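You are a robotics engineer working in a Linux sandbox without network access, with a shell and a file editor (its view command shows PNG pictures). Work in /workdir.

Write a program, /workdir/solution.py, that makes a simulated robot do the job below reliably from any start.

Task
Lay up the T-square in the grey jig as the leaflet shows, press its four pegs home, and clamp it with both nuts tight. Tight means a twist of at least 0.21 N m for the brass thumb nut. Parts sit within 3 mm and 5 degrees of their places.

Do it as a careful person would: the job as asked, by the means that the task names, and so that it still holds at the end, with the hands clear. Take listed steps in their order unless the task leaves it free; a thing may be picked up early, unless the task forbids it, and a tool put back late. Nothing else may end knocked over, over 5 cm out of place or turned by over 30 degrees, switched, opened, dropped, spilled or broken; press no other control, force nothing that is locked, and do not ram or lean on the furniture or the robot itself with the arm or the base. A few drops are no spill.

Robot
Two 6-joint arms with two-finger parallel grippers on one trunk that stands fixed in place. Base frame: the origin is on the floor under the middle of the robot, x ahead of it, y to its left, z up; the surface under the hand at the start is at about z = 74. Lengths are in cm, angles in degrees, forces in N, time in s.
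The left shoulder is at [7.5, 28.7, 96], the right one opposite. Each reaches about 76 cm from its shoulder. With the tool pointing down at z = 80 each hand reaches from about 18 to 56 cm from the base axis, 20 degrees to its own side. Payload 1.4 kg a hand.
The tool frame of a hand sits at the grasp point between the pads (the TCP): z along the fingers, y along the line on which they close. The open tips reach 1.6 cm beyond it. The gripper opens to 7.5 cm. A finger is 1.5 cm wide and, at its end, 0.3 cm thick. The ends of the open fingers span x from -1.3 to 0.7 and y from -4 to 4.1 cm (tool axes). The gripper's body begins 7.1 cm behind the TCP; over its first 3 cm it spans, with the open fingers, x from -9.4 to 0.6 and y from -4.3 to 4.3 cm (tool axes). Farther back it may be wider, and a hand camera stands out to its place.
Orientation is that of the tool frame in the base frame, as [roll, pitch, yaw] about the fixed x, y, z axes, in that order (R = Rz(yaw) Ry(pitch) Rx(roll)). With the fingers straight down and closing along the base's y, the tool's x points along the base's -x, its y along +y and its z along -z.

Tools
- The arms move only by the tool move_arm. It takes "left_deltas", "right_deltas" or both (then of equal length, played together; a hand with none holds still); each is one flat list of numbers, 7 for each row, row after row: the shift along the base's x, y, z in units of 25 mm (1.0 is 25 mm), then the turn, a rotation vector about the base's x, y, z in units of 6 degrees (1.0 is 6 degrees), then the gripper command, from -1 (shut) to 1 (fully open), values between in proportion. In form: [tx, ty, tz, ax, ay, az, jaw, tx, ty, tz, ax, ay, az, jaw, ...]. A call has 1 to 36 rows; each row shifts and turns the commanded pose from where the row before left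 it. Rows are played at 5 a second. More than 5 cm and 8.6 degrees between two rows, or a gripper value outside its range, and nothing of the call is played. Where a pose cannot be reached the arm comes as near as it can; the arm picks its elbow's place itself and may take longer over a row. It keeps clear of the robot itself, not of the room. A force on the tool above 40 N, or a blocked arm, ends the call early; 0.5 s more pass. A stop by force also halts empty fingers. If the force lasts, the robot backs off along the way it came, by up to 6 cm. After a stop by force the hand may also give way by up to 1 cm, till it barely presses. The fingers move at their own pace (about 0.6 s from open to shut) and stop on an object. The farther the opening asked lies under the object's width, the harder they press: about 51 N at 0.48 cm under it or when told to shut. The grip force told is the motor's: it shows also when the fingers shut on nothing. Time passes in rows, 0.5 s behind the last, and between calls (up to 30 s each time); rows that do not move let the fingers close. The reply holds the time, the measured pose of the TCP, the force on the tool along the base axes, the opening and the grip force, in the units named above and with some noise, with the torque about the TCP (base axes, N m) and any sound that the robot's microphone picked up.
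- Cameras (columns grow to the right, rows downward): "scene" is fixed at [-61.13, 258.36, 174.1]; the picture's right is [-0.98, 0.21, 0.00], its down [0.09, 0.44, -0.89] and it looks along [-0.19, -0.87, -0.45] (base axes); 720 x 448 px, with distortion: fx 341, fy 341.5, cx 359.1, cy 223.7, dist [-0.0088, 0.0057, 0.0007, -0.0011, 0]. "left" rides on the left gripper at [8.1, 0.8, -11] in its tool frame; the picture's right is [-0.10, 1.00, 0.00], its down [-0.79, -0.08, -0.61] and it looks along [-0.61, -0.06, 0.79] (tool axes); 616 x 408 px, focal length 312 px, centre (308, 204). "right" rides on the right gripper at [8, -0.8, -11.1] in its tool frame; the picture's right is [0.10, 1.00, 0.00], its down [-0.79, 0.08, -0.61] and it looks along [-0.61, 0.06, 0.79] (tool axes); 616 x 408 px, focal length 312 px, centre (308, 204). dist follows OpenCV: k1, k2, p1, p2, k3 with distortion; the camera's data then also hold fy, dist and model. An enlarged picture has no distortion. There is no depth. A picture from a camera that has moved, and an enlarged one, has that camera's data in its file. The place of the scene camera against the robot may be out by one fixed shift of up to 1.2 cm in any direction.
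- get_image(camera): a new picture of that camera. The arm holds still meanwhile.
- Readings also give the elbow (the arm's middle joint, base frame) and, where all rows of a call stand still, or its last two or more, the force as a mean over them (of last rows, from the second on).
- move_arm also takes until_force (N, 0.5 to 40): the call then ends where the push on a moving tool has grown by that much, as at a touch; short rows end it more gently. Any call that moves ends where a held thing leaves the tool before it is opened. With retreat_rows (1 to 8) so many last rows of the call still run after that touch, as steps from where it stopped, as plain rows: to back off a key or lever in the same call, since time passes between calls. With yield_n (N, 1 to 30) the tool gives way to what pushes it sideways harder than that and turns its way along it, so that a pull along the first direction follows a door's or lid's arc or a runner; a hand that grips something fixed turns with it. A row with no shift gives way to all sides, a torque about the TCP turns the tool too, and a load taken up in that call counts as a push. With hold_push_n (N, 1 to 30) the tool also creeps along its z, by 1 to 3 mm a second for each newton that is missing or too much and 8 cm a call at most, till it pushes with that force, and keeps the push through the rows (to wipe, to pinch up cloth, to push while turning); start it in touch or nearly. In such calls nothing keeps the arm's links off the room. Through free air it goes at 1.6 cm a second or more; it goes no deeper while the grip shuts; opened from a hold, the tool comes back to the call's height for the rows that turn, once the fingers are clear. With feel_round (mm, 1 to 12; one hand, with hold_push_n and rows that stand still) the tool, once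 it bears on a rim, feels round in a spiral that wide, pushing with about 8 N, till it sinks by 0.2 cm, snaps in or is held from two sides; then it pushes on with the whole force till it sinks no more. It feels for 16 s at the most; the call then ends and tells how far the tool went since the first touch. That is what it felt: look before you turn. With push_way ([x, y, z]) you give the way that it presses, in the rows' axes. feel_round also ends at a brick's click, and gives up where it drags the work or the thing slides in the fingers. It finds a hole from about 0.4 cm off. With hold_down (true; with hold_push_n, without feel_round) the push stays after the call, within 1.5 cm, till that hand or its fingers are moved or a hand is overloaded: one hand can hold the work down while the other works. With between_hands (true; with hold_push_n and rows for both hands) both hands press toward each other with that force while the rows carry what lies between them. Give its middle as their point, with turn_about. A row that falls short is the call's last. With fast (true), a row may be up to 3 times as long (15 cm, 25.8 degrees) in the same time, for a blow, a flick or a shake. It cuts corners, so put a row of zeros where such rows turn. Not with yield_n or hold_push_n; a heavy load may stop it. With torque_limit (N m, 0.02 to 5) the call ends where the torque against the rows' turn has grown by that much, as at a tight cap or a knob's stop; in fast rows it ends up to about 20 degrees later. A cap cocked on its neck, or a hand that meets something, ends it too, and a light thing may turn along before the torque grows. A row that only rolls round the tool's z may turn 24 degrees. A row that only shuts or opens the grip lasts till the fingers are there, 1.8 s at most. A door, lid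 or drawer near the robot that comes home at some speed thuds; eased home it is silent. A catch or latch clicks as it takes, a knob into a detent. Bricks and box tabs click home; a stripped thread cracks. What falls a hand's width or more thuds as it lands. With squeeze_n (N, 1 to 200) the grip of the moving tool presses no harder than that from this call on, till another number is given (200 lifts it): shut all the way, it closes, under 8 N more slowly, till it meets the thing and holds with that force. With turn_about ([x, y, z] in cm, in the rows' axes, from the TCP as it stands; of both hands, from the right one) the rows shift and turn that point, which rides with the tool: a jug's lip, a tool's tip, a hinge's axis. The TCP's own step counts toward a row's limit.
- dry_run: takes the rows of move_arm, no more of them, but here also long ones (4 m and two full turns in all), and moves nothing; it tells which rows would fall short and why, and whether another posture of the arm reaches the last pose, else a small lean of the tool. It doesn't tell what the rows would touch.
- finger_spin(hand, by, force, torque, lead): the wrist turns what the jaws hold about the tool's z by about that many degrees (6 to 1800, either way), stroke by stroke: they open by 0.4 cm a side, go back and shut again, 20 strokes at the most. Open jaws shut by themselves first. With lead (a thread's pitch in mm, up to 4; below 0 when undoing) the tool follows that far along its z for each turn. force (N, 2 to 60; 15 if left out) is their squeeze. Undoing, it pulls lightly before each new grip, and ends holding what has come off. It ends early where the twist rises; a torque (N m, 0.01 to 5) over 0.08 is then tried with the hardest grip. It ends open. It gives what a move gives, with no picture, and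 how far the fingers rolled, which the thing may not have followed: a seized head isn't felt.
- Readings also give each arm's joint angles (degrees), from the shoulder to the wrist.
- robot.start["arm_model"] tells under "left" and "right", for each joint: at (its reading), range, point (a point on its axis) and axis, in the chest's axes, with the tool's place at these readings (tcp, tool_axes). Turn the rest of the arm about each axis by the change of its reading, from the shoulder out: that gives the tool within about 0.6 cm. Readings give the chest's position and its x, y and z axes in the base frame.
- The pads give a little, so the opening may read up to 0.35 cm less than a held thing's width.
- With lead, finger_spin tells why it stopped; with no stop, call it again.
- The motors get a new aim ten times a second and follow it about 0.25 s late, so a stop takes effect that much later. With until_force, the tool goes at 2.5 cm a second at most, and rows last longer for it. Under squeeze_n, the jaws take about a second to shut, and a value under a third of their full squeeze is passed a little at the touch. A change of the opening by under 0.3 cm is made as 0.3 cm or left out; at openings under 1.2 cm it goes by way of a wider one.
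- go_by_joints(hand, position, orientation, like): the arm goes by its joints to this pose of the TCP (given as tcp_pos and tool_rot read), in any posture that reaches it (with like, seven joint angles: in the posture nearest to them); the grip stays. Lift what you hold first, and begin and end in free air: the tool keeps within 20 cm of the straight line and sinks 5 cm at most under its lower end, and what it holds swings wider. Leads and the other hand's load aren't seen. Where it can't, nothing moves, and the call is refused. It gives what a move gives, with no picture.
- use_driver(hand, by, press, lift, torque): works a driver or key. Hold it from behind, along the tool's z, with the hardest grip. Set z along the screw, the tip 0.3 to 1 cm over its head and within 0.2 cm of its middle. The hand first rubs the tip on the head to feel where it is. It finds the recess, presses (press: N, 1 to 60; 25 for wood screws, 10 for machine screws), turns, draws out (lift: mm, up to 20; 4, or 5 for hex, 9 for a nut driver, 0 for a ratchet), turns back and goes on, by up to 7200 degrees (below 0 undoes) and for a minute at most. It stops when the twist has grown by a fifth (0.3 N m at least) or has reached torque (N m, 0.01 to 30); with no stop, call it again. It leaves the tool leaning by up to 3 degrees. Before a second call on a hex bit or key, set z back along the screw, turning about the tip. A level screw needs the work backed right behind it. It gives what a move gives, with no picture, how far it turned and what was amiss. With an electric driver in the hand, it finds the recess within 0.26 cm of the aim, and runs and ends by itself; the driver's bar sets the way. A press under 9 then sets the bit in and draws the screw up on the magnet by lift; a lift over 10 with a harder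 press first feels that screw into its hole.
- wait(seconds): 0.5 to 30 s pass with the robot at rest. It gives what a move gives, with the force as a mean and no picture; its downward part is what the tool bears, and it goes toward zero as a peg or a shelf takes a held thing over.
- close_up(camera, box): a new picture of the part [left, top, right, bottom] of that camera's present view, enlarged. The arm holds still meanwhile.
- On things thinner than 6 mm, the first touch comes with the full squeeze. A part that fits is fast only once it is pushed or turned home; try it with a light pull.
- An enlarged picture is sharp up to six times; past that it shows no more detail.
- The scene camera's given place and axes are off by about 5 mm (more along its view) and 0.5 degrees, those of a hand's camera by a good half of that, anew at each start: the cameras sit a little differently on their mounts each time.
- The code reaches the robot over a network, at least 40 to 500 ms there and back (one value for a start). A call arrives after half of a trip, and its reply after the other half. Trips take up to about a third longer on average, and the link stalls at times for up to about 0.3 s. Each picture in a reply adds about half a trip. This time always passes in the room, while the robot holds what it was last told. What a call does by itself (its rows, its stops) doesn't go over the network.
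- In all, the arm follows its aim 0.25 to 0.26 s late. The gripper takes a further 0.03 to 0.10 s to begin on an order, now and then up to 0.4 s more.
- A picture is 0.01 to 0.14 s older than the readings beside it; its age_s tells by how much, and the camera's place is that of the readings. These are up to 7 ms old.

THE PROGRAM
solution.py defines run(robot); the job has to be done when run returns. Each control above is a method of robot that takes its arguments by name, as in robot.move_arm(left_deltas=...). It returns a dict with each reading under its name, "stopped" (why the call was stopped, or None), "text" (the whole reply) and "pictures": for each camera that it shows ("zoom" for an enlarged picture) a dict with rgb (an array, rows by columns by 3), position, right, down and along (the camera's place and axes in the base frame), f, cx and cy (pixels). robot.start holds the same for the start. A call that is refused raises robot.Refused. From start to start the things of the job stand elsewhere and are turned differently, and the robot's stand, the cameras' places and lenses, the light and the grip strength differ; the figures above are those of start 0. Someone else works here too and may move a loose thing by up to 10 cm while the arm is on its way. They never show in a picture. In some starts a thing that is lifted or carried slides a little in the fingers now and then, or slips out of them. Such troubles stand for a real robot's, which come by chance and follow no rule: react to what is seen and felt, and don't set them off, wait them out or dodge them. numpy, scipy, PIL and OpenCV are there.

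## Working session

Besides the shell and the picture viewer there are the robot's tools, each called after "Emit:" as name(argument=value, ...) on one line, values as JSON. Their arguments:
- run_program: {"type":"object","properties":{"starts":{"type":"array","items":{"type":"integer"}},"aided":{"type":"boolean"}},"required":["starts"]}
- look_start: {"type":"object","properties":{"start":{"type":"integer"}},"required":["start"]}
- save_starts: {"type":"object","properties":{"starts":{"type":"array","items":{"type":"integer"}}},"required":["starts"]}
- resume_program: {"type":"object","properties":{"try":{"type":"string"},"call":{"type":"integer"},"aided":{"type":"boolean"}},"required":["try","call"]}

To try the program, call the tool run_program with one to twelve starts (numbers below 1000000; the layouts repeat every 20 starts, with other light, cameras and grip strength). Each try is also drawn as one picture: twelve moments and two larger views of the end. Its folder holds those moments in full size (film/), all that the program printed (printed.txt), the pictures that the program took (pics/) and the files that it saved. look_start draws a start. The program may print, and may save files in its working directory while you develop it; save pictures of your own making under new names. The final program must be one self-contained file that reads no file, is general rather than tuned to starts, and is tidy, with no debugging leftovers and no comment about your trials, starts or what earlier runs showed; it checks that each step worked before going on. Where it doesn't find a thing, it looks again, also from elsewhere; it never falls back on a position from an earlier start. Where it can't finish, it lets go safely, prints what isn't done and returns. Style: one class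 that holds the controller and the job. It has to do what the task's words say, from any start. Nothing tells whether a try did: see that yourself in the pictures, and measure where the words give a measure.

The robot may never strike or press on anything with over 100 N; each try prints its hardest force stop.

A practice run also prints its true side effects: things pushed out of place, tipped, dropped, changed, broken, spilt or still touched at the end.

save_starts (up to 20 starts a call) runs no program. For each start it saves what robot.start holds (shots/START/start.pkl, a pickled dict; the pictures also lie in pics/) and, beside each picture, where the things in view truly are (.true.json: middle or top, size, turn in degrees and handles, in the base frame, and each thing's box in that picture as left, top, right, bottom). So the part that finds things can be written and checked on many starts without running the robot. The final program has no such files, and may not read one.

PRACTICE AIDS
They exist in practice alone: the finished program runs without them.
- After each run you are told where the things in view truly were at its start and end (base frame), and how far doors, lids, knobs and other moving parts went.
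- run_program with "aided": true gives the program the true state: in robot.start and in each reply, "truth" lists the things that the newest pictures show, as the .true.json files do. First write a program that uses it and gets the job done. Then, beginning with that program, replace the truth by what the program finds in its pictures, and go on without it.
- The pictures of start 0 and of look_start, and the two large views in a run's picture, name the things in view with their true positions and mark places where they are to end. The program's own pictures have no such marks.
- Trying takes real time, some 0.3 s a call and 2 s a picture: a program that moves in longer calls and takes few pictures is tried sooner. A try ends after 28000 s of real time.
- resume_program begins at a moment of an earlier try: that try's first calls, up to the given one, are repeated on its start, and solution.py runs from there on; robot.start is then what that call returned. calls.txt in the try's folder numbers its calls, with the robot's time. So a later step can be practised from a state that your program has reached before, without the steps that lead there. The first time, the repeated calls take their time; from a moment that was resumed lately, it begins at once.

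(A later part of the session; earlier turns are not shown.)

Emit:
run_program(starts=[22,23,28,20,24,25,26,27,29,30,31,32])

```text
start 22: the program ran to its end; ended at 824 s after 456 calls; force stops 0; side effects: none; picture: runs/050_start22/film.png
truly, at the start (base frame, cm): dark head cheek middle [54.5, 24.0, 76.3], turned -90.0 degrees; long stem middle [70.9, -6.5, 76.0], turned -90.0 degrees; red head cheek middle [54.5, 32.0, 76.1], turned -90.0 degrees; clamping bar middle [57.5, 16.2, 76.4], turned -90.0 degrees; filler block middle [67.5, -29.0, 76.0], turned -90.0 degrees; filler block middle [67.5, -37.0, 76.0], turned -90.0 degrees; brass thumb nut middle [49.5, -29.0, 75.6], turned -90.0 degrees; brass thumb nut middle [49.5, -37.0, 75.6], turned -90.0 degrees; birch peg middle [58.0, -27.5, 76.3], turned -90.0 degrees; birch peg middle [58.0, -32.0, 76.3], turned -90.0 degrees; birch peg middle [58.0, -36.5, 76.3], turned -90.0 degrees; birch peg middle [58.0, -41.0, 76.3], turned -90.0 degrees; squaring jig middle [54.3, -6.5, 78.4], turned -90.0 degrees; square board middle [58.5, -5.0, 74.9], turned -90.0 degrees
truly, at the end (base frame, cm): dark head cheek middle [54.3, 4.9, 78.0], turned -91.0 degrees; long stem middle [67.5, -6.8, 75.1], turned -91.0 degrees; red head cheek middle [54.5, 32.0, 76.1], turned -90.0 degrees; clamping bar middle [57.5, 16.2, 76.4], turned -90.0 degrees; filler block middle [67.5, -29.0, 76.0], turned -90.0 degrees; filler block middle [67.5, -37.0, 76.0], turned -90.0 degrees; brass thumb nut middle [49.5, -29.0, 75.6], turned -90.0 degrees; brass thumb nut middle [49.5, -37.0, 75.6], turned -90.0 degrees; birch peg middle [58.0, -27.5, 76.3], turned -90.0 degrees; birch peg middle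 [58.0, -32.0, 76.3], turned -90.0 degrees; squaring jig middle [54.2, -6.6, 78.4], turned -91.0 degrees; square board middle [58.5, -5.0, 74.9], turned -90.0 degrees
While trying to find the jig and the parts: a dark cheek was not found.
While trying to lay the stem: no hand can take the stem to its place.
While trying to lay the stem: the stem does not lie flat in its place.
While trying to lay the stem: the stem does not lie flat in its place.
While trying to lay the stem: the stem does not lie flat in its place.
While trying to lay the stem: the stem does not lie flat in its place.
Not done: lay the stem; push the stem to its stop; lay the far filler; lay the near filler; lay the red cheek; set peg 1 in; press peg 1 home; set peg 2 in; press peg 2 home; set peg 3 in; press peg 3 home; set peg 4 in; press peg 4 home; lay the bar; set the far nut on; set the near nut on; run the far nut down; run the near nut down snug; make the far nut snug; tighten the far nut; tighten the near nut.

start 23: the program ran to its end; ended at 637 s after 380 calls; force stops 0; side effects: ts jig was pushed out of place; picture: runs/050_start23/film.png
truly, at the start (base frame, cm): dark head cheek middle [54.5, 24.0, 76.3], turned -90.0 degrees; long stem middle [70.9, -6.5, 76.0], turned -90.0 degrees; red head cheek middle [54.5, 32.0, 76.1], turned -90.0 degrees; clamping bar middle [57.5, 16.2, 76.4], turned -90.0 degrees; filler block middle [67.5, -29.0, 76.0], turned -90.0 degrees; filler block middle [67.5, -37.0, 76.0], turned -90.0 degrees; brass thumb nut middle [49.5, -29.0, 75.6], turned -90.0 degrees; brass thumb nut middle [49.5, -37.0, 75.6], turned -90.0 degrees; birch peg middle [58.0, -32.0, 76.3], turned -90.0 degrees; birch peg middle [58.0, -36.5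, 76.3], turned -90.0 degrees; birch peg middle [58.0, -41.0, 76.3], turned -90.0 degrees; squaring jig middle [54.3, -6.5, 78.4], turned -90.0 degrees; square board middle [58.5, -5.0, 74.9], turned -90.0 degrees
truly, at the end (base frame, cm): dark head cheek middle [47.6, 4.6, 78.0], turned -97.0 degrees; long stem middle [46.3, -7.5, 78.7], turned -97.0 degrees; red head cheek middle [47.7, 4.5, 79.2], turned -96.0 degrees; clamping bar middle [57.5, 16.2, 76.4], turned -90.0 degrees; filler block middle [52.4, 4.0, 78.7], turned -97.0 degrees; filler block middle [43.0, 5.1, 78.7], turned -98.0 degrees; brass thumb nut middle [49.5, -29.0, 75.6], turned -90.0 degrees; brass thumb nut middle [49.5, -37.0, 75.6], turned -90.0 degrees; birch peg middle [58.0, -27.5, 76.3], turned -90.0 degrees; birch peg middle [58.0, -32.0, 76.3], turned -90.0 degrees; squaring jig middle [46.3, -6.9, 78.4], turned -97.0 degrees; square board middle [58.5, -5.0, 74.9], turned -90.0 degrees; square leaflet middle [86.2, -5.1, 87.3], turned -89.0 degrees
While trying to lay the stem: no hand can take the stem to its place.

start 28: the program ran to its end; ended at 982 s after 514 calls; force stops 0; side effects: ts jig was pushed out of place; picture: runs/050_start28/film.png
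truly, at the start (base frame, cm): dark head cheek middle [54.5, 24.0, 76.3], turned -90.0 degrees; long stem middle [70.9, -6.5, 76.0], turned -90.0 degrees; red head cheek middle [54.5, 32.0, 76.1], turned -90.0 degrees; clamping bar middle [57.5, 16.2, 76.4], turned -90.0 degrees; filler block middle [67.5, -29.0, 76.0], turned -90.0 degrees; filler block middle [67.5, -37.0, 76.0], turned -90.0 degrees; brass thumb nut middle [49.5, -29.0, 75.6], turned -90.0 degrees; brass thumb nut middle [49.5, -37.0, 75.6], turned -90.0 degrees; birch peg middle [58.0, -32.0, 76.3], turned -90.0 degrees; birch peg middle [58.0, -36.5, 76.3], turned -90.0 degrees; birch peg middle [58.0, -41.0, 76.3], turned -90.0 degrees; squaring jig middle [54.3, -6.5, 78.4], turned -90.0 degrees; square board middle [58.5, -5.0, 74.9], turned -90.0 degrees
truly, at the end (base frame, cm): dark head cheek middle [47.8, 4.6, 78.0], turned -96.0 degrees; long stem middle [46.6, -7.4, 78.7], turned -96.0 degrees; red head cheek middle [47.8, 4.7, 79.2], turned -96.0 degrees; clamping bar middle [57.5, 16.2, 76.4], turned -90.0 degrees; filler block middle [52.6, 4.1, 78.7], turned -96.0 degrees; filler block middle [43.1, 5.2, 78.7], turned -96.0 degrees; brass thumb nut middle [49.5, -29.0, 75.6], turned -90.0 degrees; brass thumb nut middle [49.5, -37.0, 75.6], turned -90.0 degrees; birch peg middle [58.0, -27.5, 76.3], turned -90.0 degrees; birch peg middle [58.0, -32.0, 76.3], turned -90.0 degrees; birch peg middle [58.0, -41.0, 76.3], turned -90.0 degrees; squaring jig middle [46.6, -6.8, 78.4], turned -96.0 degrees; square board middle [58.5, -5.0, 74.9], turned -90.0 degrees; square leaflet middle [85.9, -6.2, 87.3], turned -90.0 degrees
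While trying to lay the stem: the stem is not between the fingers.
While trying to lay the stem: a move ended early: stopped in row 6 (right hand): the arm was blocked; the commanded pose is now the measured one.
While trying to lay the stem: no hand can take the stem to its place.
While trying to lay the stem: a move ended early: stopped in row 5 (right hand): the arm was blocked (hand on something outside); the commanded pose is now the measured one.

start 20: the program ran to its end; ended at 561 s after 369 calls; force stops 0; side effects: ts jig was pushed out of place; picture: runs/050_start20/film.png
truly, at the start (base frame, cm): dark head cheek middle [54.5, 24.0, 76.3], turned -90.0 degrees; long stem middle [70.9, -6.5, 76.0], turned -90.0 degrees; red head cheek middle [54.5, 32.0, 76.1], turned -90.0 degrees; clamping bar middle [57.5, 16.2, 76.4], turned -90.0 degrees; filler block middle [67.5, -29.0, 76.0], turned -90.0 degrees; filler block middle [67.5, -37.0, 76.0], turned -90.0 degrees; brass thumb nut middle [49.5, -29.0, 75.6], turned -90.0 degrees; brass thumb nut middle [49.5, -37.0, 75.6], turned -90.0 degrees; birch peg middle [58.0, -32.0, 76.3], turned -90.0 degrees; birch peg middle [58.0, -36.5, 76.3], turned -90.0 degrees; birch peg middle [58.0, -41.0, 76.3], turned -90.0 degrees; squaring jig middle [54.3, -6.5, 78.4], turned -90.0 degrees; square board middle [58.5, -5.0, 74.9], turned -90.0 degrees
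truly, at the end (base frame, cm): dark head cheek middle [47.8, 4.7, 78.0], turned -96.0 degrees; long stem middle [46.5, -7.6, 78.7], turned -96.0 degrees; red head cheek middle [47.7, 4.6, 79.2], turned -96.0 degrees; clamping bar middle [57.5, 16.2, 76.4], turned -90.0 degrees; filler block middle [52.5, 4.1, 78.7], turned -96.0 degrees; filler block middle [43.1, 5.1, 78.7], turned -98.0 degrees; brass thumb nut middle [49.5, -29.0, 75.6], turned -90.0 degrees; brass thumb nut middle [49.5, -37.0, 75.6], turned -90.0 degrees; birch peg middle [58.0, -27.5, 76.3], turned -90.0 degrees; birch peg middle [58.0, -32.0, 76.3], turned -90.0 degrees; squaring jig middle [46.5, -6.8, 78.4], turned -96.0 degrees; square board middle [58.5, -5.0, 74.9], turned -90.0 degrees; square leaflet middle [86.5, -6.4, 87.3], turned -89.0 degrees
While trying to lay the stem: no hand can take the stem to its place.

start 24: the program ran to its end; ended at 1005 s after 531 calls; force stops 0; side effects: ts jig was pushed out of place; picture: runs/050_start24/film.png
truly, at the start (base frame, cm): dark head cheek middle [54.5, 24.0, 76.3], turned -90.0 degrees; long stem middle [70.9, -6.5, 76.0], turned -90.0 degrees; red head cheek middle [54.5, 32.0, 76.1], turned -90.0 degrees; clamping bar middle [57.5, 16.2, 76.4], turned -90.0 degrees; filler block middle [67.5, -29.0, 76.0], turned -90.0 degrees; filler block middle [67.5, -37.0, 76.0], turned -90.0 degrees; brass thumb nut middle [49.5, -29.0, 75.6], turned -90.0 degrees; brass thumb nut middle [49.5, -37.0, 75.6], turned -90.0 degrees; birch peg middle [58.0, -27.5, 76.3], turned -90.0 degrees; birch peg middle [58.0, -32.0, 76.3], turned -90.0 degrees; birch peg middle [58.0, -36.5, 76.3], turned -90.0 degrees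; birch peg middle [58.0, -41.0, 76.3], turned -90.0 degrees; squaring jig middle [54.3, -6.5, 78.4], turned -90.0 degrees; square board middle [58.5, -5.0, 74.9], turned -90.0 degrees
truly, at the end (base frame, cm): dark head cheek middle [47.8, 4.7, 78.0], turned -96.0 degrees; long stem middle [46.6, -7.4, 78.7], turned -96.0 degrees; red head cheek middle [47.8, 4.7, 79.2], turned -96.0 degrees; clamping bar middle [57.5, 16.3, 76.4], turned -90.0 degrees; filler block middle [52.6, 4.1, 78.7], turned -96.0 degrees; filler block middle [43.1, 5.2, 78.7], turned -96.0 degrees; brass thumb nut middle [49.5, -29.0, 75.6], turned -90.0 degrees; brass thumb nut middle [49.5, -37.0, 75.6], turned -90.0 degrees; birch peg middle [58.0, -27.5, 76.3], turned -90.0 degrees; birch peg middle [58.0, -32.0, 76.3], turned -90.0 degrees; birch peg middle [58.0, -41.0, 76.3], turned -90.0 degrees; squaring jig middle [46.6, -6.8, 78.4], turned -96.0 degrees; square board middle [58.5, -5.0, 74.9], turned -90.0 degrees; square leaflet middle [86.2, -1.3, 87.3], turned -90.0 degrees
While trying to lay the stem: no hand can take the stem to its place.
While trying to lay the stem: no hand can take the stem to its place.
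While trying to lay the stem: a move ended early: stopped in row 7 (right hand): the arm was blocked (hand on something outside); the commanded pose is now the measured one.
While trying to lay the stem: the stem is not where it was.

start 25: the program ran to its end; ended at 592 s after 404 calls; force stops 0; side effects: ts jig was pushed out of place; picture: runs/050_start25/film.png
truly, at the start (base frame, cm): dark head cheek middle [54.5, 24.0, 76.3], turned -90.0 degrees; long stem middle [70.9, -6.5, 76.0], turned -90.0 degrees; red head cheek middle [54.5, 32.0, 76.1], turned -90.0 degrees; clamping bar middle [57.5, 16.2, 76.4], turned -90.0 degrees; filler block middle [67.5, -29.0, 76.0], turned -90.0 degrees; filler block middle [67.5, -37.0, 76.0], turned -90.0 degrees; brass thumb nut middle [49.5, -29.0, 75.6], turned -90.0 degrees; brass thumb nut middle [49.5, -37.0, 75.6], turned -90.0 degrees; birch peg middle [58.0, -27.5, 76.3], turned -90.0 degrees; birch peg middle [58.0, -32.0, 76.3], turned -90.0 degrees; birch peg middle [58.0, -36.5, 76.3], turned -90.0 degrees; birch peg middle [58.0, -41.0, 76.3], turned -90.0 degrees; squaring jig middle [54.3, -6.5, 78.4], turned -90.0 degrees; square board middle [58.5, -5.0, 74.9], turned -90.0 degrees
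truly, at the end (base frame, cm): dark head cheek middle [47.9, 4.6, 78.0], turned -96.0 degrees; long stem middle [46.5, -7.4, 78.7], turned -97.0 degrees; red head cheek middle [47.9, 4.7, 79.2], turned -96.0 degrees; clamping bar middle [57.5, 16.2, 76.4], turned -90.0 degrees; filler block middle [52.6, 4.1, 78.7], turned -96.0 degrees; filler block middle [43.2, 5.2, 78.7], turned -96.0 degrees; brass thumb nut middle [49.5, -29.0, 75.6], turned -90.0 degrees; brass thumb nut middle [49.5, -37.0, 75.6], turned -90.0 degrees; birch peg middle [58.0, -27.5, 76.3], turned -90.0 degrees; birch peg middle [58.0, -32.0, 76.3], turned -90.0 degrees; birch peg middle [58.0, -41.0, 76.3], turned -90.0 degrees; squaring jig middle [46.6, -6.8, 78.4], turned -97.0 degrees; square board middle [58.5, -5.0, 74.9], turned -90.0 degrees; square leaflet middle [85.8, -3.5, 87.3], turned -90.0 degrees
While trying to lay the stem: the stem is not between the fingers.

start 26: the program ran to its end; ended at 517 s after 365 calls; force stops 0; side effects: ts jig was pushed out of place; picture: runs/050_start26/film.png
truly, at the start (base frame, cm): dark head cheek middle [54.5, 24.0, 76.3], turned -90.0 degrees; long stem middle [70.9, -6.5, 76.0], turned -90.0 degrees; red head cheek middle [54.5, 32.0, 76.1], turned -90.0 degrees; clamping bar middle [57.5, 16.2, 76.4], turned -90.0 degrees; filler block middle [67.5, -29.0, 76.0], turned -90.0 degrees; filler block middle [67.5, -37.0, 76.0], turned -90.0 degrees; brass thumb nut middle [49.5, -29.0, 75.6], turned -90.0 degrees; brass thumb nut middle [49.5, -37.0, 75.6], turned -90.0 degrees; birch peg middle [58.0, -27.5, 76.3], turned -90.0 degrees; birch peg middle [58.0, -32.0, 76.3], turned -90.0 degrees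; birch peg middle [58.0, -36.5, 76.3], turned -90.0 degrees; birch peg middle [58.0, -41.0, 76.3], turned -90.0 degrees; squaring jig middle [54.3, -6.5, 78.4], turned -90.0 degrees; square board middle [58.5, -5.0, 74.9], turned -90.0 degrees
truly, at the end (base frame, cm): dark head cheek middle [48.1, 4.5, 78.0], turned -96.0 degrees; long stem middle [46.8, -7.5, 78.7], turned -97.0 degrees; red head cheek middle [48.1, 4.5, 79.2], turned -97.0 degrees; clamping bar middle [57.5, 16.2, 76.4], turned -90.0 degrees; filler block middle [52.9, 4.0, 78.7], turned -96.0 degrees; filler block middle [43.4, 5.0, 78.7], turned -96.0 degrees; brass thumb nut middle [49.5, -29.0, 75.6], turned -90.0 degrees; brass thumb nut middle [49.5, -37.0, 75.6], turned -90.0 degrees; birch peg middle [58.0, -27.5, 76.3], turned -90.0 degrees; birch peg middle [58.0, -32.0, 76.3], turned -90.0 degrees; birch peg middle [58.0, -41.0, 76.3], turned -90.0 degrees; squaring jig middle [46.8, -6.9, 78.4], turned -96.0 degrees; square board middle [58.5, -5.0, 74.9], turned -90.0 degrees; square leaflet middle [86.5, -3.4, 87.3], turned -89.0 degrees
While trying to lay the near filler: the filler does not lie flat in its place.

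start 27: the program ran to its end; ended at 665 s after 379 calls; force stops 0; side effects: ts jig was pushed out of place; picture: runs/050_start27/film.png
truly, at the start (base frame, cm): dark head cheek middle [54.5, 24.0, 76.3], turned -90.0 degrees; long stem middle [70.9, -6.5, 76.0], turned -90.0 degrees; red head cheek middle [54.5, 32.0, 76.1], turned -90.0 degrees; clamping bar middle [57.5, 16.2, 76.4], turned -90.0 degrees; filler block middle [67.5, -29.0, 76.0], turned -90.0 degrees; filler block middle [67.5, -37.0, 76.0], turned -90.0 degrees; brass thumb nut middle [49.5, -29.0, 75.6], turned -90.0 degrees; brass thumb nut middle [49.5, -37.0, 75.6], turned -90.0 degrees; birch peg middle [58.0, -27.5, 76.3], turned -90.0 degrees; birch peg middle [58.0, -32.0, 76.3], turned -90.0 degrees; birch peg middle [58.0, -36.5, 76.3], turned -90.0 degrees; birch peg middle [58.0, -41.0, 76.3], turned -90.0 degrees; squaring jig middle [54.3, -6.5, 78.4], turned -90.0 degrees; square board middle [58.5, -5.0, 74.9], turned -90.0 degrees
truly, at the end (base frame, cm): dark head cheek middle [47.6, 4.6, 78.0], turned -96.0 degrees; long stem middle [46.3, -7.5, 78.7], turned -96.0 degrees; red head cheek middle [47.5, 4.5, 79.2], turned -96.0 degrees; clamping bar middle [57.5, 16.2, 76.4], turned -90.0 degrees; filler block middle [52.4, 4.0, 78.7], turned -96.0 degrees; filler block middle [42.9, 5.0, 78.7], turned -97.0 degrees; brass thumb nut middle [49.5, -29.0, 75.6], turned -90.0 degrees; brass thumb nut middle [49.5, -37.0, 75.6], turned -90.0 degrees; birch peg middle [58.0, -27.5, 76.3], turned -90.0 degrees; birch peg middle [58.0, -32.0, 76.3], turned -90.0 degrees; birch peg middle [58.0, -41.0, 76.3], turned -90.0 degrees; squaring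 jig middle [46.3, -6.9, 78.4], turned -96.0 degrees; square board middle [58.5, -5.0, 74.9], turned -90.0 degrees; square leaflet middle [85.9, -0.2, 87.3], turned -90.0 degrees
While trying to lay the stem: no hand can take the stem to its place.

start 29: the program ran to its end; ended at 911 s after 420 calls; force stops 1, the hardest at 43 N; side effects: none; picture: runs/050_start29/film.png
truly, at the start (base frame, cm): dark head cheek middle [54.5, 24.0, 76.3], turned -90.0 degrees; long stem middle [70.9, -6.5, 76.0], turned -90.0 degrees; red head cheek middle [54.5, 32.0, 76.1], turned -90.0 degrees; clamping bar middle [57.5, 16.2, 76.4], turned -90.0 degrees; filler block middle [67.5, -29.0, 76.0], turned -90.0 degrees; filler block middle [67.5, -37.0, 76.0], turned -90.0 degrees; brass thumb nut middle [49.5, -29.0, 75.6], turned -90.0 degrees; brass thumb nut middle [49.5, -37.0, 75.6], turned -90.0 degrees; birch peg middle [58.0, -32.0, 76.3], turned -90.0 degrees; birch peg middle [58.0, -36.5, 76.3], turned -90.0 degrees; birch peg middle [58.0, -41.0, 76.3], turned -90.0 degrees; squaring jig middle [54.3, -6.5, 78.4], turned -90.0 degrees; square board middle [58.5, -5.0, 74.9], turned -90.0 degrees
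truly, at the end (base frame, cm): dark head cheek middle [54.3, 4.7, 78.0], turned -91.0 degrees; long stem middle [54.1, -8.8, 78.7], turned -90.0 degrees; red head cheek middle [54.5, 32.0, 76.1], turned -90.0 degrees; clamping bar middle [57.5, 16.2, 76.4], turned -90.0 degrees; filler block middle [67.5, -29.0, 76.0], turned -90.0 degrees; filler block middle [67.5, -37.0, 76.0], turned -90.0 degrees; brass thumb nut middle [49.5, -29.0, 75.6], turned -90.0 degrees; brass thumb nut middle [49.5, -37.0, 75.6], turned -90.0 degrees; birch peg middle [58.0, -27.5, 76.3], turned -90.0 degrees; birch peg middle [58.0, -32.0, 76.3], turned -90.0 degrees; birch peg middle [58.0, -36.5, 76.3], turned -90.0 degrees; squaring jig middle [54.2, -6.8, 78.4], turned -91.0 degrees; square board middle [58.5, -5.0, 74.9], turned -90.0 degrees
While trying to lay the stem: the stem is not between the fingers.
While trying to lay the stem: a move ended early: stopped in row 5 (right hand): the force on the tool passed its limit at 43 N (the readings are from after the stop); the commanded pose is now the measured one.
While trying to lay the stem: the stem is not between the fingers.
While trying to lay the stem: the stem is not in its place.
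While trying to lay the stem: the stem was not found.
Not done: lay the stem; push the stem to its stop; lay the far filler; lay the near filler; lay the red cheek; set peg 1 in; press peg 1 home; set peg 2 in; press peg 2 home; set peg 3 in; press peg 3 home; set peg 4 in; press peg 4 home; lay the bar; set the far nut on; set the near nut on; run the far nut down; run the near nut down snug; make the far nut snug; tighten the far nut; tighten the near nut.

start 30: the program ran to its end; ended at 435 s after 312 calls; force stops 0; side effects: ts jig was pushed out of place; picture: runs/050_start30/film.png
truly, at the start (base frame, cm): dark head cheek middle [54.5, 24.0, 76.3], turned -90.0 degrees; long stem middle [70.9, -6.5, 76.0], turned -90.0 degrees; red head cheek middle [54.5, 32.0, 76.1], turned -90.0 degrees; clamping bar middle [57.5, 16.2, 76.4], turned -90.0 degrees; filler block middle [67.5, -29.0, 76.0], turned -90.0 degrees; filler block middle [67.5, -37.0, 76.0], turned -90.0 degrees; brass thumb nut middle [49.5, -29.0, 75.6], turned -90.0 degrees; brass thumb nut middle [49.5, -37.0, 75.6], turned -90.0 degrees; birch peg middle [58.0, -27.5, 76.3], turned -90.0 degrees; birch peg middle [58.0, -32.0, 76.3], turned -90.0 degrees; birch peg middle [58.0, -36.5, 76.3], turned -90.0 degrees; birch peg middle [58.0, -41.0, 76.3], turned -90.0 degrees; squaring jig middle [54.3, -6.5, 78.4], turned -90.0 degrees; square board middle [58.5, -5.0, 74.9], turned -90.0 degrees
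truly, at the end (base frame, cm): dark head cheek middle [47.7, 4.7, 78.0], turned -96.0 degrees; long stem middle [46.4, -7.3, 78.7], turned -96.0 degrees; red head cheek middle [47.7, 4.7, 79.2], turned -96.0 degrees; clamping bar middle [57.5, 16.2, 76.4], turned -90.0 degrees; filler block middle [52.5, 4.2, 78.7], turned -96.0 degrees; filler block middle [43.0, 5.2, 78.7], turned -98.0 degrees; brass thumb nut middle [49.5, -29.0, 75.6], turned -90.0 degrees; brass thumb nut middle [49.5, -37.0, 75.6], turned -90.0 degrees; birch peg middle [58.0, -27.5, 76.3], turned -90.0 degrees; birch peg middle [58.0, -32.0, 76.3], turned -90.0 degrees; birch peg middle [58.0, -41.0, 76.3], turned -90.0 degrees; squaring jig middle [46.4, -6.7, 78.4], turned -96.0 degrees; square board middle [58.5, -5.0, 74.9], turned -90.0 degrees; square leaflet middle [86.0, -5.3, 87.3], turned -89.0 degrees

start 31: the program ran to its end; ended at 683 s after 379 calls; force stops 0; side effects: ts jig was pushed out of place; picture: runs/050_start31/film.png
truly, at the start (base frame, cm): dark head cheek middle [54.5, 24.0, 76.3], turned -90.0 degrees; long stem middle [70.9, -6.5, 76.0], turned -90.0 degrees; red head cheek middle [54.5, 32.0, 76.1], turned -90.0 degrees; clamping bar middle [57.5, 16.2, 76.4], turned -90.0 degrees; filler block middle [67.5, -29.0, 76.0], turned -90.0 degrees; filler block middle [67.5, -37.0, 76.0], turned -90.0 degrees; brass thumb nut middle [49.5, -29.0, 75.6], turned -90.0 degrees; brass thumb nut middle [49.5, -37.0, 75.6], turned -90.0 degrees; birch peg middle [58.0, -27.5, 76.3], turned -90.0 degrees; birch peg middle [58.0, -32.0, 76.3], turned -90.0 degrees; birch peg middle [58.0, -36.5, 76.3], turned -90.0 degrees; birch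 peg middle [58.0, -41.0, 76.3], turned -90.0 degrees; squaring jig middle [54.3, -6.5, 78.4], turned -90.0 degrees; square board middle [58.5, -5.0, 74.9], turned -90.0 degrees
truly, at the end (base frame, cm): dark head cheek middle [47.6, 4.7, 78.0], turned -97.0 degrees; long stem middle [46.1, -7.3, 78.7], turned -97.0 degrees; red head cheek middle [47.6, 4.6, 79.2], turned -97.0 degrees; clamping bar middle [57.5, 16.2, 76.4], turned -90.0 degrees; filler block middle [52.3, 4.0, 78.7], turned -97.0 degrees; filler block middle [42.8, 5.2, 78.7], turned -99.0 degrees; brass thumb nut middle [49.5, -29.0, 75.6], turned -90.0 degrees; brass thumb nut middle [49.5, -37.0, 75.6], turned -90.0 degrees; birch peg middle [58.0, -27.5, 76.3], turned -90.0 degrees; birch peg middle [58.0, -32.0, 76.3], turned -90.0 degrees; squaring jig middle [46.1, -6.8, 78.4], turned -97.0 degrees; square board middle [58.5, -5.0, 74.9], turned -90.0 degrees; square leaflet middle [86.5, -6.9, 87.3], turned -89.0 degrees
While trying to lay the stem: the stem is not between the fingers.

start 32: the program ran to its end; ended at 509 s after 331 calls; force stops 0; side effects: ts jig was pushed out of place; picture: runs/050_start32/film.png
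truly, at the start (base frame, cm): dark head cheek middle [54.5, 24.0, 76.3], turned -90.0 degrees; long stem middle [70.9, -6.5, 76.0], turned -90.0 degrees; red head cheek middle [54.5, 32.0, 76.1], turned -90.0 degrees; clamping bar middle [57.5, 16.2, 76.4], turned -90.0 degrees; filler block middle [67.5, -29.0, 76.0], turned -90.0 degrees; filler block middle [67.5, -37.0, 76.0], turned -90.0 degrees; brass thumb nut middle [49.5, -29.0, 75.6], turned -90.0 degrees; brass thumb nut middle [49.5, -37.0, 75.6], turned -90.0 degrees; birch peg middle [58.0, -32.0, 76.3], turned -90.0 degrees; birch peg middle [58.0, -36.5, 76.3], turned -90.0 degrees; birch peg middle [58.0, -41.0, 76.3], turned -90.0 degrees; squaring jig middle [54.3, -6.5, 78.4], turned -90.0 degrees; square board middle [58.5, -5.0, 74.9], turned -90.0 degrees
truly, at the end (base frame, cm): dark head cheek middle [47.4, 4.7, 78.0], turned -97.0 degrees; long stem middle [46.0, -7.5, 78.7], turned -97.0 degrees; red head cheek middle [47.4, 4.7, 79.2], turned -97.0 degrees; clamping bar middle [57.5, 16.2, 76.4], turned -90.0 degrees; filler block middle [52.2, 4.1, 78.7], turned -97.0 degrees; filler block middle [42.7, 5.2, 78.7], turned -98.0 degrees; brass thumb nut middle [49.5, -29.0, 75.6], turned -90.0 degrees; brass thumb nut middle [49.5, -37.0, 75.6], turned -90.0 degrees; birch peg middle [58.0, -27.5, 76.3], turned -90.0 degrees; birch peg middle [58.0, -32.0, 76.3], turned -90.0 degrees; squaring jig middle [46.1, -6.8, 78.4], turned -97.0 degrees; square board middle [58.5, -5.0, 74.9], turned -90.0 degrees; square leaflet middle [86.5, -5.0, 87.3], turned -90.0 degrees
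```

```bash
cd /workdir; for d in runs/050_*; do echo "== $d"; sed -n '/STEP 3 /,/STEP 4 /p' $d/log.txt | grep -E "seek|grip stem|MISHAP|stop" | awk '/grip/{printf " g%s",$3; next} /seek/{sub(/.*->/,""); printf "\n   %s",$0; next} {printf "\n   %s", substr($0,1,90)}'; echo; done | cut -c1-130; grep -h END runs/050_*/log.txt; grep -h "STEP 7" runs/050_*/log.txt
```

```text
== runs/050_start20

    [70.81 -6.54 76.04] 88.7 0.4 g-6.73
    [68.5  -6.34 75.95] 89.4 17.3 g-0.58
    [68.23 -6.3  75.85] 89.1 16.1 g-0.61
    [67.89 -6.27 75.81] 89.4 14.6 g-0.7
    [67.54 -6.25 75.74] 89.9 13.4 g-0.79
    [67.62 -6.31 75.05] 91.2 1.8 g-2.09
   !! MISHAP 136 RuntimeError('no hand can take the stem to its place') ['lay_stem', 'lay', '
    [67.68 -6.68 74.93] 90.6 1.5 g-2.01
    [64.15 -5.82 75.29] 77.4 0.1 g0.54
    [64.4  -5.69 75.3 ] 77.9 0.2 g0.4
    [64.42 -5.71 75.32] 77.9 0.1 g0.4 g0.4
   ## STEP 4 push the stem to its stop cpu 75 real 16:35:00 rss 196
== runs/050_start22

    [71.59 -9.45 76.15] 86.5 0.6 g-4.4
    [69.76 -9.27 75.63] 88.7 29.3 g-0.69
    [69.   -9.06 75.48] 88.4 23.8 g-0.11
    [68.4  -9.12 75.05] 88.7 21.3 g-0.17
    [68.94 -9.21 75.84] 86.2 14.6 g-0.63
    [68.22 -8.71 75.34] 86.8 0.1 g-1.74
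   !! MISHAP 175 RuntimeError('no hand can take the stem to its place') ['lay_stem', 'lay', '
    [68.27 -8.7  75.12] 86.7 0.2 g-1.74
    [66.39 -8.3  75.36] 78.9 0.1 g-0.7
    [66.15 -8.42 75.09] 78.7 0.0 g-0.62
    [66.05 -8.31 75.27] 77.9 0.1 g-0.52
    [65.92 -8.3  75.33] 77.5 0.1 g-0.44
    [65.37 -9.63 75.51] 77.6 2.0 g0.25
   !! MISHAP 303 RuntimeError('the stem does not lie flat in its place') ['lay_stem', 'lay', 
   !! MISHAP 340 RuntimeError('the stem does not lie flat in its place') ['lay_stem', 'lay', 
   !! MISHAP 385 RuntimeError('the stem does not lie flat in its place') ['lay_stem', 'lay', 
   !! MISHAP 422 RuntimeError('the stem does not lie flat in its place') ['lay_stem', 'lay', 
== runs/050_start23

    [71.47 -7.39 76.03] 88.5 0.3 g-7.48
    [68.89 -7.03 75.81] 89.0 16.4 g-0.73
    [68.98 -7.08 75.54] 90.3 16.9 g-0.82
    [68.42 -6.84 75.71] 89.0 14.1 g-0.84
    [68.63 -6.94 75.46] 90.6 15.4 g-0.9
    [68.42 -6.66 75.74] 89.2 14.2 g-0.84
   !! MISHAP 140 RuntimeError('no hand can take the stem to its place') ['lay_stem', 'lay', '
    [68.57 -7.12 75.56] 89.0 14.5 g-0.82
    [68.12 -6.59 75.68] 89.4 13.1 g-0.88
    [65.85 -6.52 75.14] 81.5 0.4 g-0.79
    [64.74 -6.36 75.25] 77.8 0.1 g0.33
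    [64.75 -6.4  75.12] 77.9 0.3 g0.37 g0.37
   ## STEP 4 push the stem to its stop cpu 85 real 16:37:12 rss 197
== runs/050_start24

    [70.91 -8.23 75.95] 87.8 0.2 g-6.48
    [69.17 -7.59 75.3 ] 86.6 14.7 g-9.0
    [69.08 -7.67 75.68] 88.1 19.7 g-0.21
    [68.82 -7.63 75.9 ] 88.3 17.9 g-0.46
    [68.61 -7.59 75.9 ] 88.3 16.6 g-0.55
    [68.53 -7.69 75.62] 89.6 16.9 g-0.63
   !! MISHAP 136 RuntimeError('no hand can take the stem to its place') ['lay_stem', 'lay', '
    [68.6  -8.19 75.54] 89.1 17.0 g-0.57
    [68.06 -7.47 75.8 ] 88.3 13.9 g-0.69
    [68.02 -7.4  75.78] 88.1 13.8 g-0.68
    [68.1  -7.31 75.77] 87.3 13.9 g-0.59
    [67.74 -7.41 75.16] 88.3 0.3 g-1.78
    [65.98 -7.38 75.07] 81.6 1.7 g-0.74
   !! MISHAP 186 RuntimeError('no hand can take the stem to its place') ['lay_stem', 'lay', '
    [66.04 -7.95 75.02] 81.1 1.6 g-0.69
    [65.61 -7.31 75.33] 79.8 0.1 g-0.6
    [65.47 -7.32 75.33] 79.4 0.1 g-0.51
    [65.33 -7.31 75.17] 78.8 0.4 g-0.37
    [65.04 -7.28 75.36] 77.8 0.1 g0.21 g0.21
      [stop] 232 stopped in row 7 (right hand): the arm was blocked (hand on something outsid
   !! MISHAP 233 RuntimeError('a move ended early: stopped in row 7 (right hand): the arm was
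    [65.   -7.44 75.31] 77.7 0.2 g0.26
    [64.81 -7.36 75.31] 77.7 0.1 g0.34
    [64.86 -7.34 75.34] 77.5 0.1 g0.35
    [64.92 -7.34 75.08] 77.8 0.3 g0.32
    [64.78 -7.36 75.32] 77.5 0.1 g0.37 g0.37
   !! MISHAP 282 RuntimeError('the stem is not where it was') ['lay_stem', 'lay', 'fetch', 'g
    [64.9  -7.48 75.18] 77.7 0.4 g0.36
    [64.78 -7.33 75.3 ] 77.5 0.1 g0.37
    [64.63 -7.38 75.3 ] 77.1 0.1 g0.48
    [64.35 -7.42 75.29] 76.5 0.1 g0.6 g0.6
   ## STEP 4 push the stem to its stop cpu 143 real 16:43:49 rss 196
== runs/050_start25

    [70.65 -7.83 76.17] 88.4 1.4 g-3.75
    [67.59 -7.23 75.86] 88.5 13.6 g-0.64
    [65.78 -7.36 75.12] 83.5 1.7 g-0.9
    [64.61 -6.99 75.44] 78.2 0.1 g0.27
    [64.45 -7.06 75.35] 78.2 0.1 g0.33 g0.33
   !! MISHAP 162 RuntimeError('the stem is not between the fingers') ['lay_stem', 'lay', 'fet
    [66.17 -5.83 75.1 ] 79.2 0.2 g-0.65
    [65.62 -5.65 75.38] 77.4 0.2 g-0.37
    [65.4  -5.52 75.42] 75.9 0.2 g0.36
    [65.45 -5.44 75.49] 76.0 0.2 g0.33
    [64.77 -5.6  75.41] 74.6 0.1 g0.66 g0.66
   ## STEP 4 push the stem to its stop cpu 71 real 16:36:11 rss 197
== runs/050_start26

    [70.33 -7.55 76.28] 87.5 0.4 g-3.94
    [67.42 -6.82 76.02] 88.2 13.5 g-0.57
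    [67.26 -6.67 75.77] 88.2 0.2 g-1.64
    [64.47 -6.76 75.45] 79.1 0.0 g0.17
    [65.61 -6.54 75.53] 80.8 1.9 g-0.57
    [64.22 -6.42 74.99] 76.2 0.2 g0.65
   ## STEP 4 push the stem to its stop cpu 55 real 16:33:26 rss 196
== runs/050_start27

    [71.61 -8.87 76.11] 87.1 1.2 g-4.08
    [69.97 -8.42 74.82] 85.4 12.6 g-9.0
    [66.6  -8.03 75.3 ] 81.3 0.1 g-0.96
    [66.15 -8.05 75.15] 79.7 0.3 g-0.7
    [65.71 -7.99 75.04] 78.1 0.2 g-0.44
    [65.52 -8.01 75.11] 77.3 0.3 g-0.3
   !! MISHAP 137 RuntimeError('no hand can take the stem to its place') ['lay_stem', 'lay', '
    [65.57 -8.28 75.33] 76.7 0.1 g0.11
    [65.36 -7.96 75.15] 76.6 0.3 g0.33
    [65.23 -7.95 75.31] 76.3 0.1 g0.38
    [65.22 -7.92 75.3 ] 76.3 0.2 g0.37 g0.37
   ## STEP 4 push the stem to its stop cpu 75 real 16:36:26 rss 195
== runs/050_start28

    [72.2  -7.12 75.36] 88.2 1.4 g-5.21
    [68.26 -6.82 75.55] 89.6 23.7 g-0.15
    [68.2  -6.77 75.53] 89.8 23.1 g-0.18
    [68.12 -6.62 75.67] 90.2 21.3 g-0.11
    [67.54 -6.33 75.76] 89.3 19.5 g0.39 g0.39
   !! MISHAP 148 RuntimeError('the stem is not between the fingers') ['lay_stem', 'lay', 'fet
      [stop] 151 stopped in row 6 (right hand): the arm was blocked; the commanded pose is no
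    [67.4  -6.65 75.82] 96.1 0.5 g-9.0
    [67.03 -6.69 75.82] 95.5 0.4 g-7.47
    [67.25 -6.47 75.48] 93.1 22.0 g-0.09
    [66.99 -6.4  75.3 ] 90.3 1.7 g-1.76
    [64.95 -6.04 75.02] 79.8 0.2 g-0.45
    [64.99 -6.1  75.31] 81.6 1.9 g-0.57
   !! MISHAP 218 RuntimeError('no hand can take the stem to its place') ['lay_stem', 'lay', '
    [65.16 -5.86 75.22] 79.3 0.1 g-0.43
    [64.73 -6.04 75.31] 80.3 1.8 g-0.36
    [64.64 -5.85 75.29] 78.0 0.1 g0.32
    [64.28 -6.13 75.  ] 78.0 0.1 g0.45 g0.45
      [stop] 267 stopped in row 5 (right hand): the arm was blocked (hand on something outsid
   !! MISHAP 268 RuntimeError('a move ended early: stopped in row 5 (right hand): the arm was
    [66.22 -5.13 74.2 ] 77.8 7.7 g-1.15
    [62.57 -5.07 75.52] 72.2 0.4 g-0.3
    [62.69 -5.66 75.35] 76.1 2.0 g0.54 g0.54
   ## STEP 4 push the stem to its stop cpu 217 real 16:44:37 rss 196
== runs/050_start29

    [70.81 -8.47 76.04] 87.7 0.2 g-5.13
    [69.43 -8.04 75.8 ] 89.9 28.8 g-0.37
    [68.11 -7.65 75.46] 89.5 19.9 g-0.11
    [65.74 -7.4  75.16] 82.8 0.2 g-0.91
    [65.07 -7.43 75.13] 80.8 1.7 g-0.48
    [64.44 -7.32 75.37] 78.3 0.2 g0.3
   !! MISHAP 160 RuntimeError('the stem is not between the fingers') ['lay_stem', 'lay', 'fet
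    [65.42 -6.36 75.03] 78.9 0.1 g-0.44
    [65.18 -6.14 75.26] 77.9 0.3 g-0.37
    [64.94 -6.16 75.02] 77.4 0.2 g0.32
    [65.1  -6.04 75.45] 77.1 0.1 g0.27
    [65.07 -6.05 75.37] 77.1 0.2 g0.28 g0.28
      [stop] 207 stopped in row 5 (right hand): the force on the tool passed its limit at 43 
   !! MISHAP 208 RuntimeError('a move ended early: stopped in row 5 (right hand): the force o
    [65.14 -6.22 75.38] 77.0 0.1 g0.29
    [64.96 -6.1  75.39] 77.1 0.2 g0.31
    [64.95 -6.09 75.39] 77.1 0.2 g0.31
    [64.94 -6.07 75.39] 77.1 0.2 g0.32
    [64.98 -6.07 75.37] 77.1 0.2 g0.31 g0.31
   !! MISHAP 268 RuntimeError('the stem is not between the fingers') ['lay_stem', 'lay', 'fet
    [66.71 -4.76 75.1 ] 78.8 0.2 g-0.73
    [65.91 -4.47 75.38] 76.1 0.2 g-0.37
    [66.07 -4.41 75.47] 76.2 0.2 g-0.37
    [65.65 -4.47 75.39] 75.2 0.2 g0.37 g0.37
   !! MISHAP 382 RuntimeError('the stem is not in its place') ['lay_stem', 'lay']
   !! MISHAP 393 RuntimeError('the stem was not found') ['lay_stem', '_seek', 'seek']
== runs/050_start30

    [70.12 -6.55 76.17] 88.9 0.2 g-4.71
    [67.28 -5.75 75.89] 90.2 15.7 g-0.51
    [64.31 -5.76 75.49] 81.1 0.1 g-0.42
    [63.33 -5.78 75.42] 78.9 0.1 g0.57 g0.57
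   ## STEP 4 push the stem to its stop cpu 45 real 16:31:45 rss 196
== runs/050_start31

    [70.63 -6.42 76.27] 88.3 0.4 g-5.34
    [67.76 -5.57 75.76] 90.4 18.2 g-0.36
    [67.75 -5.66 75.53] 92.4 19.4 g-0.43
    [64.88 -5.31 75.42] 80.7 0.2 g-0.54
    [64.35 -5.23 75.44] 78.7 0.2 g0.29 g0.29
   !! MISHAP 148 RuntimeError('the stem is not between the fingers') ['lay_stem', 'lay', 'fet
    [65.61 -4.75 75.12] 80.0 0.3 g-0.6
    [64.37 -4.46 75.26] 76.2 0.8 g0.67 g0.67
   ## STEP 4 push the stem to its stop cpu 71 real 16:37:13 rss 197
== runs/050_start32

    [73.67 -5.6  75.18] 89.4 0.1 g-9.0
    [71.17 -6.79 74.75] 89.6 15.9 g-9.0
    [65.55 -5.55 76.18] 62.6 1.0 g-0.38
    [67.17 -6.23 75.8 ] 62.6 2.7 g0.17
    [67.65 -6.45 75.82] 65.1 2.8 g0.92 g0.92
   ## STEP 4 push the stem to its stop cpu 47 real 16:33:04 rss 197
## END 369 560.6 84.290057476
## END 456 824.1 190.415624162
## END 380 635.9 94.037391831
## END 531 1003.2 153.104598187
## END 404 591.3 80.713050999
## END 365 516.6 65.072730978
## END 379 663.9 85.367150276
## END 514 981.6 229.491855675
## END 420 911.0 135.482084809
## END 312 435.1 54.366777536
## END 379 681.7 80.735806617
## END 331 508.0 56.179283077
## STEP 7 lay the red cheek cpu 81 real 16:37:51 rss 196
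## STEP 7 lay the red cheek cpu 91 real 16:40:07 rss 197
## STEP 7 lay the red cheek cpu 150 real 16:47:33 rss 196
## STEP 7 lay the red cheek cpu 78 real 16:38:54 rss 197
## STEP 7 lay the red cheek cpu 62 real 16:36:48 rss 196
## STEP 7 lay the red cheek cpu 83 real 16:39:43 rss 195
## STEP 7 lay the red cheek cpu 226 real 16:47:52 rss 196
## STEP 7 lay the red cheek cpu 52 real 16:34:27 rss 196
## STEP 7 lay the red cheek cpu 78 real 16:40:48 rss 197
## STEP 7 lay the red cheek cpu 53 real 16:36:16 rss 197
```

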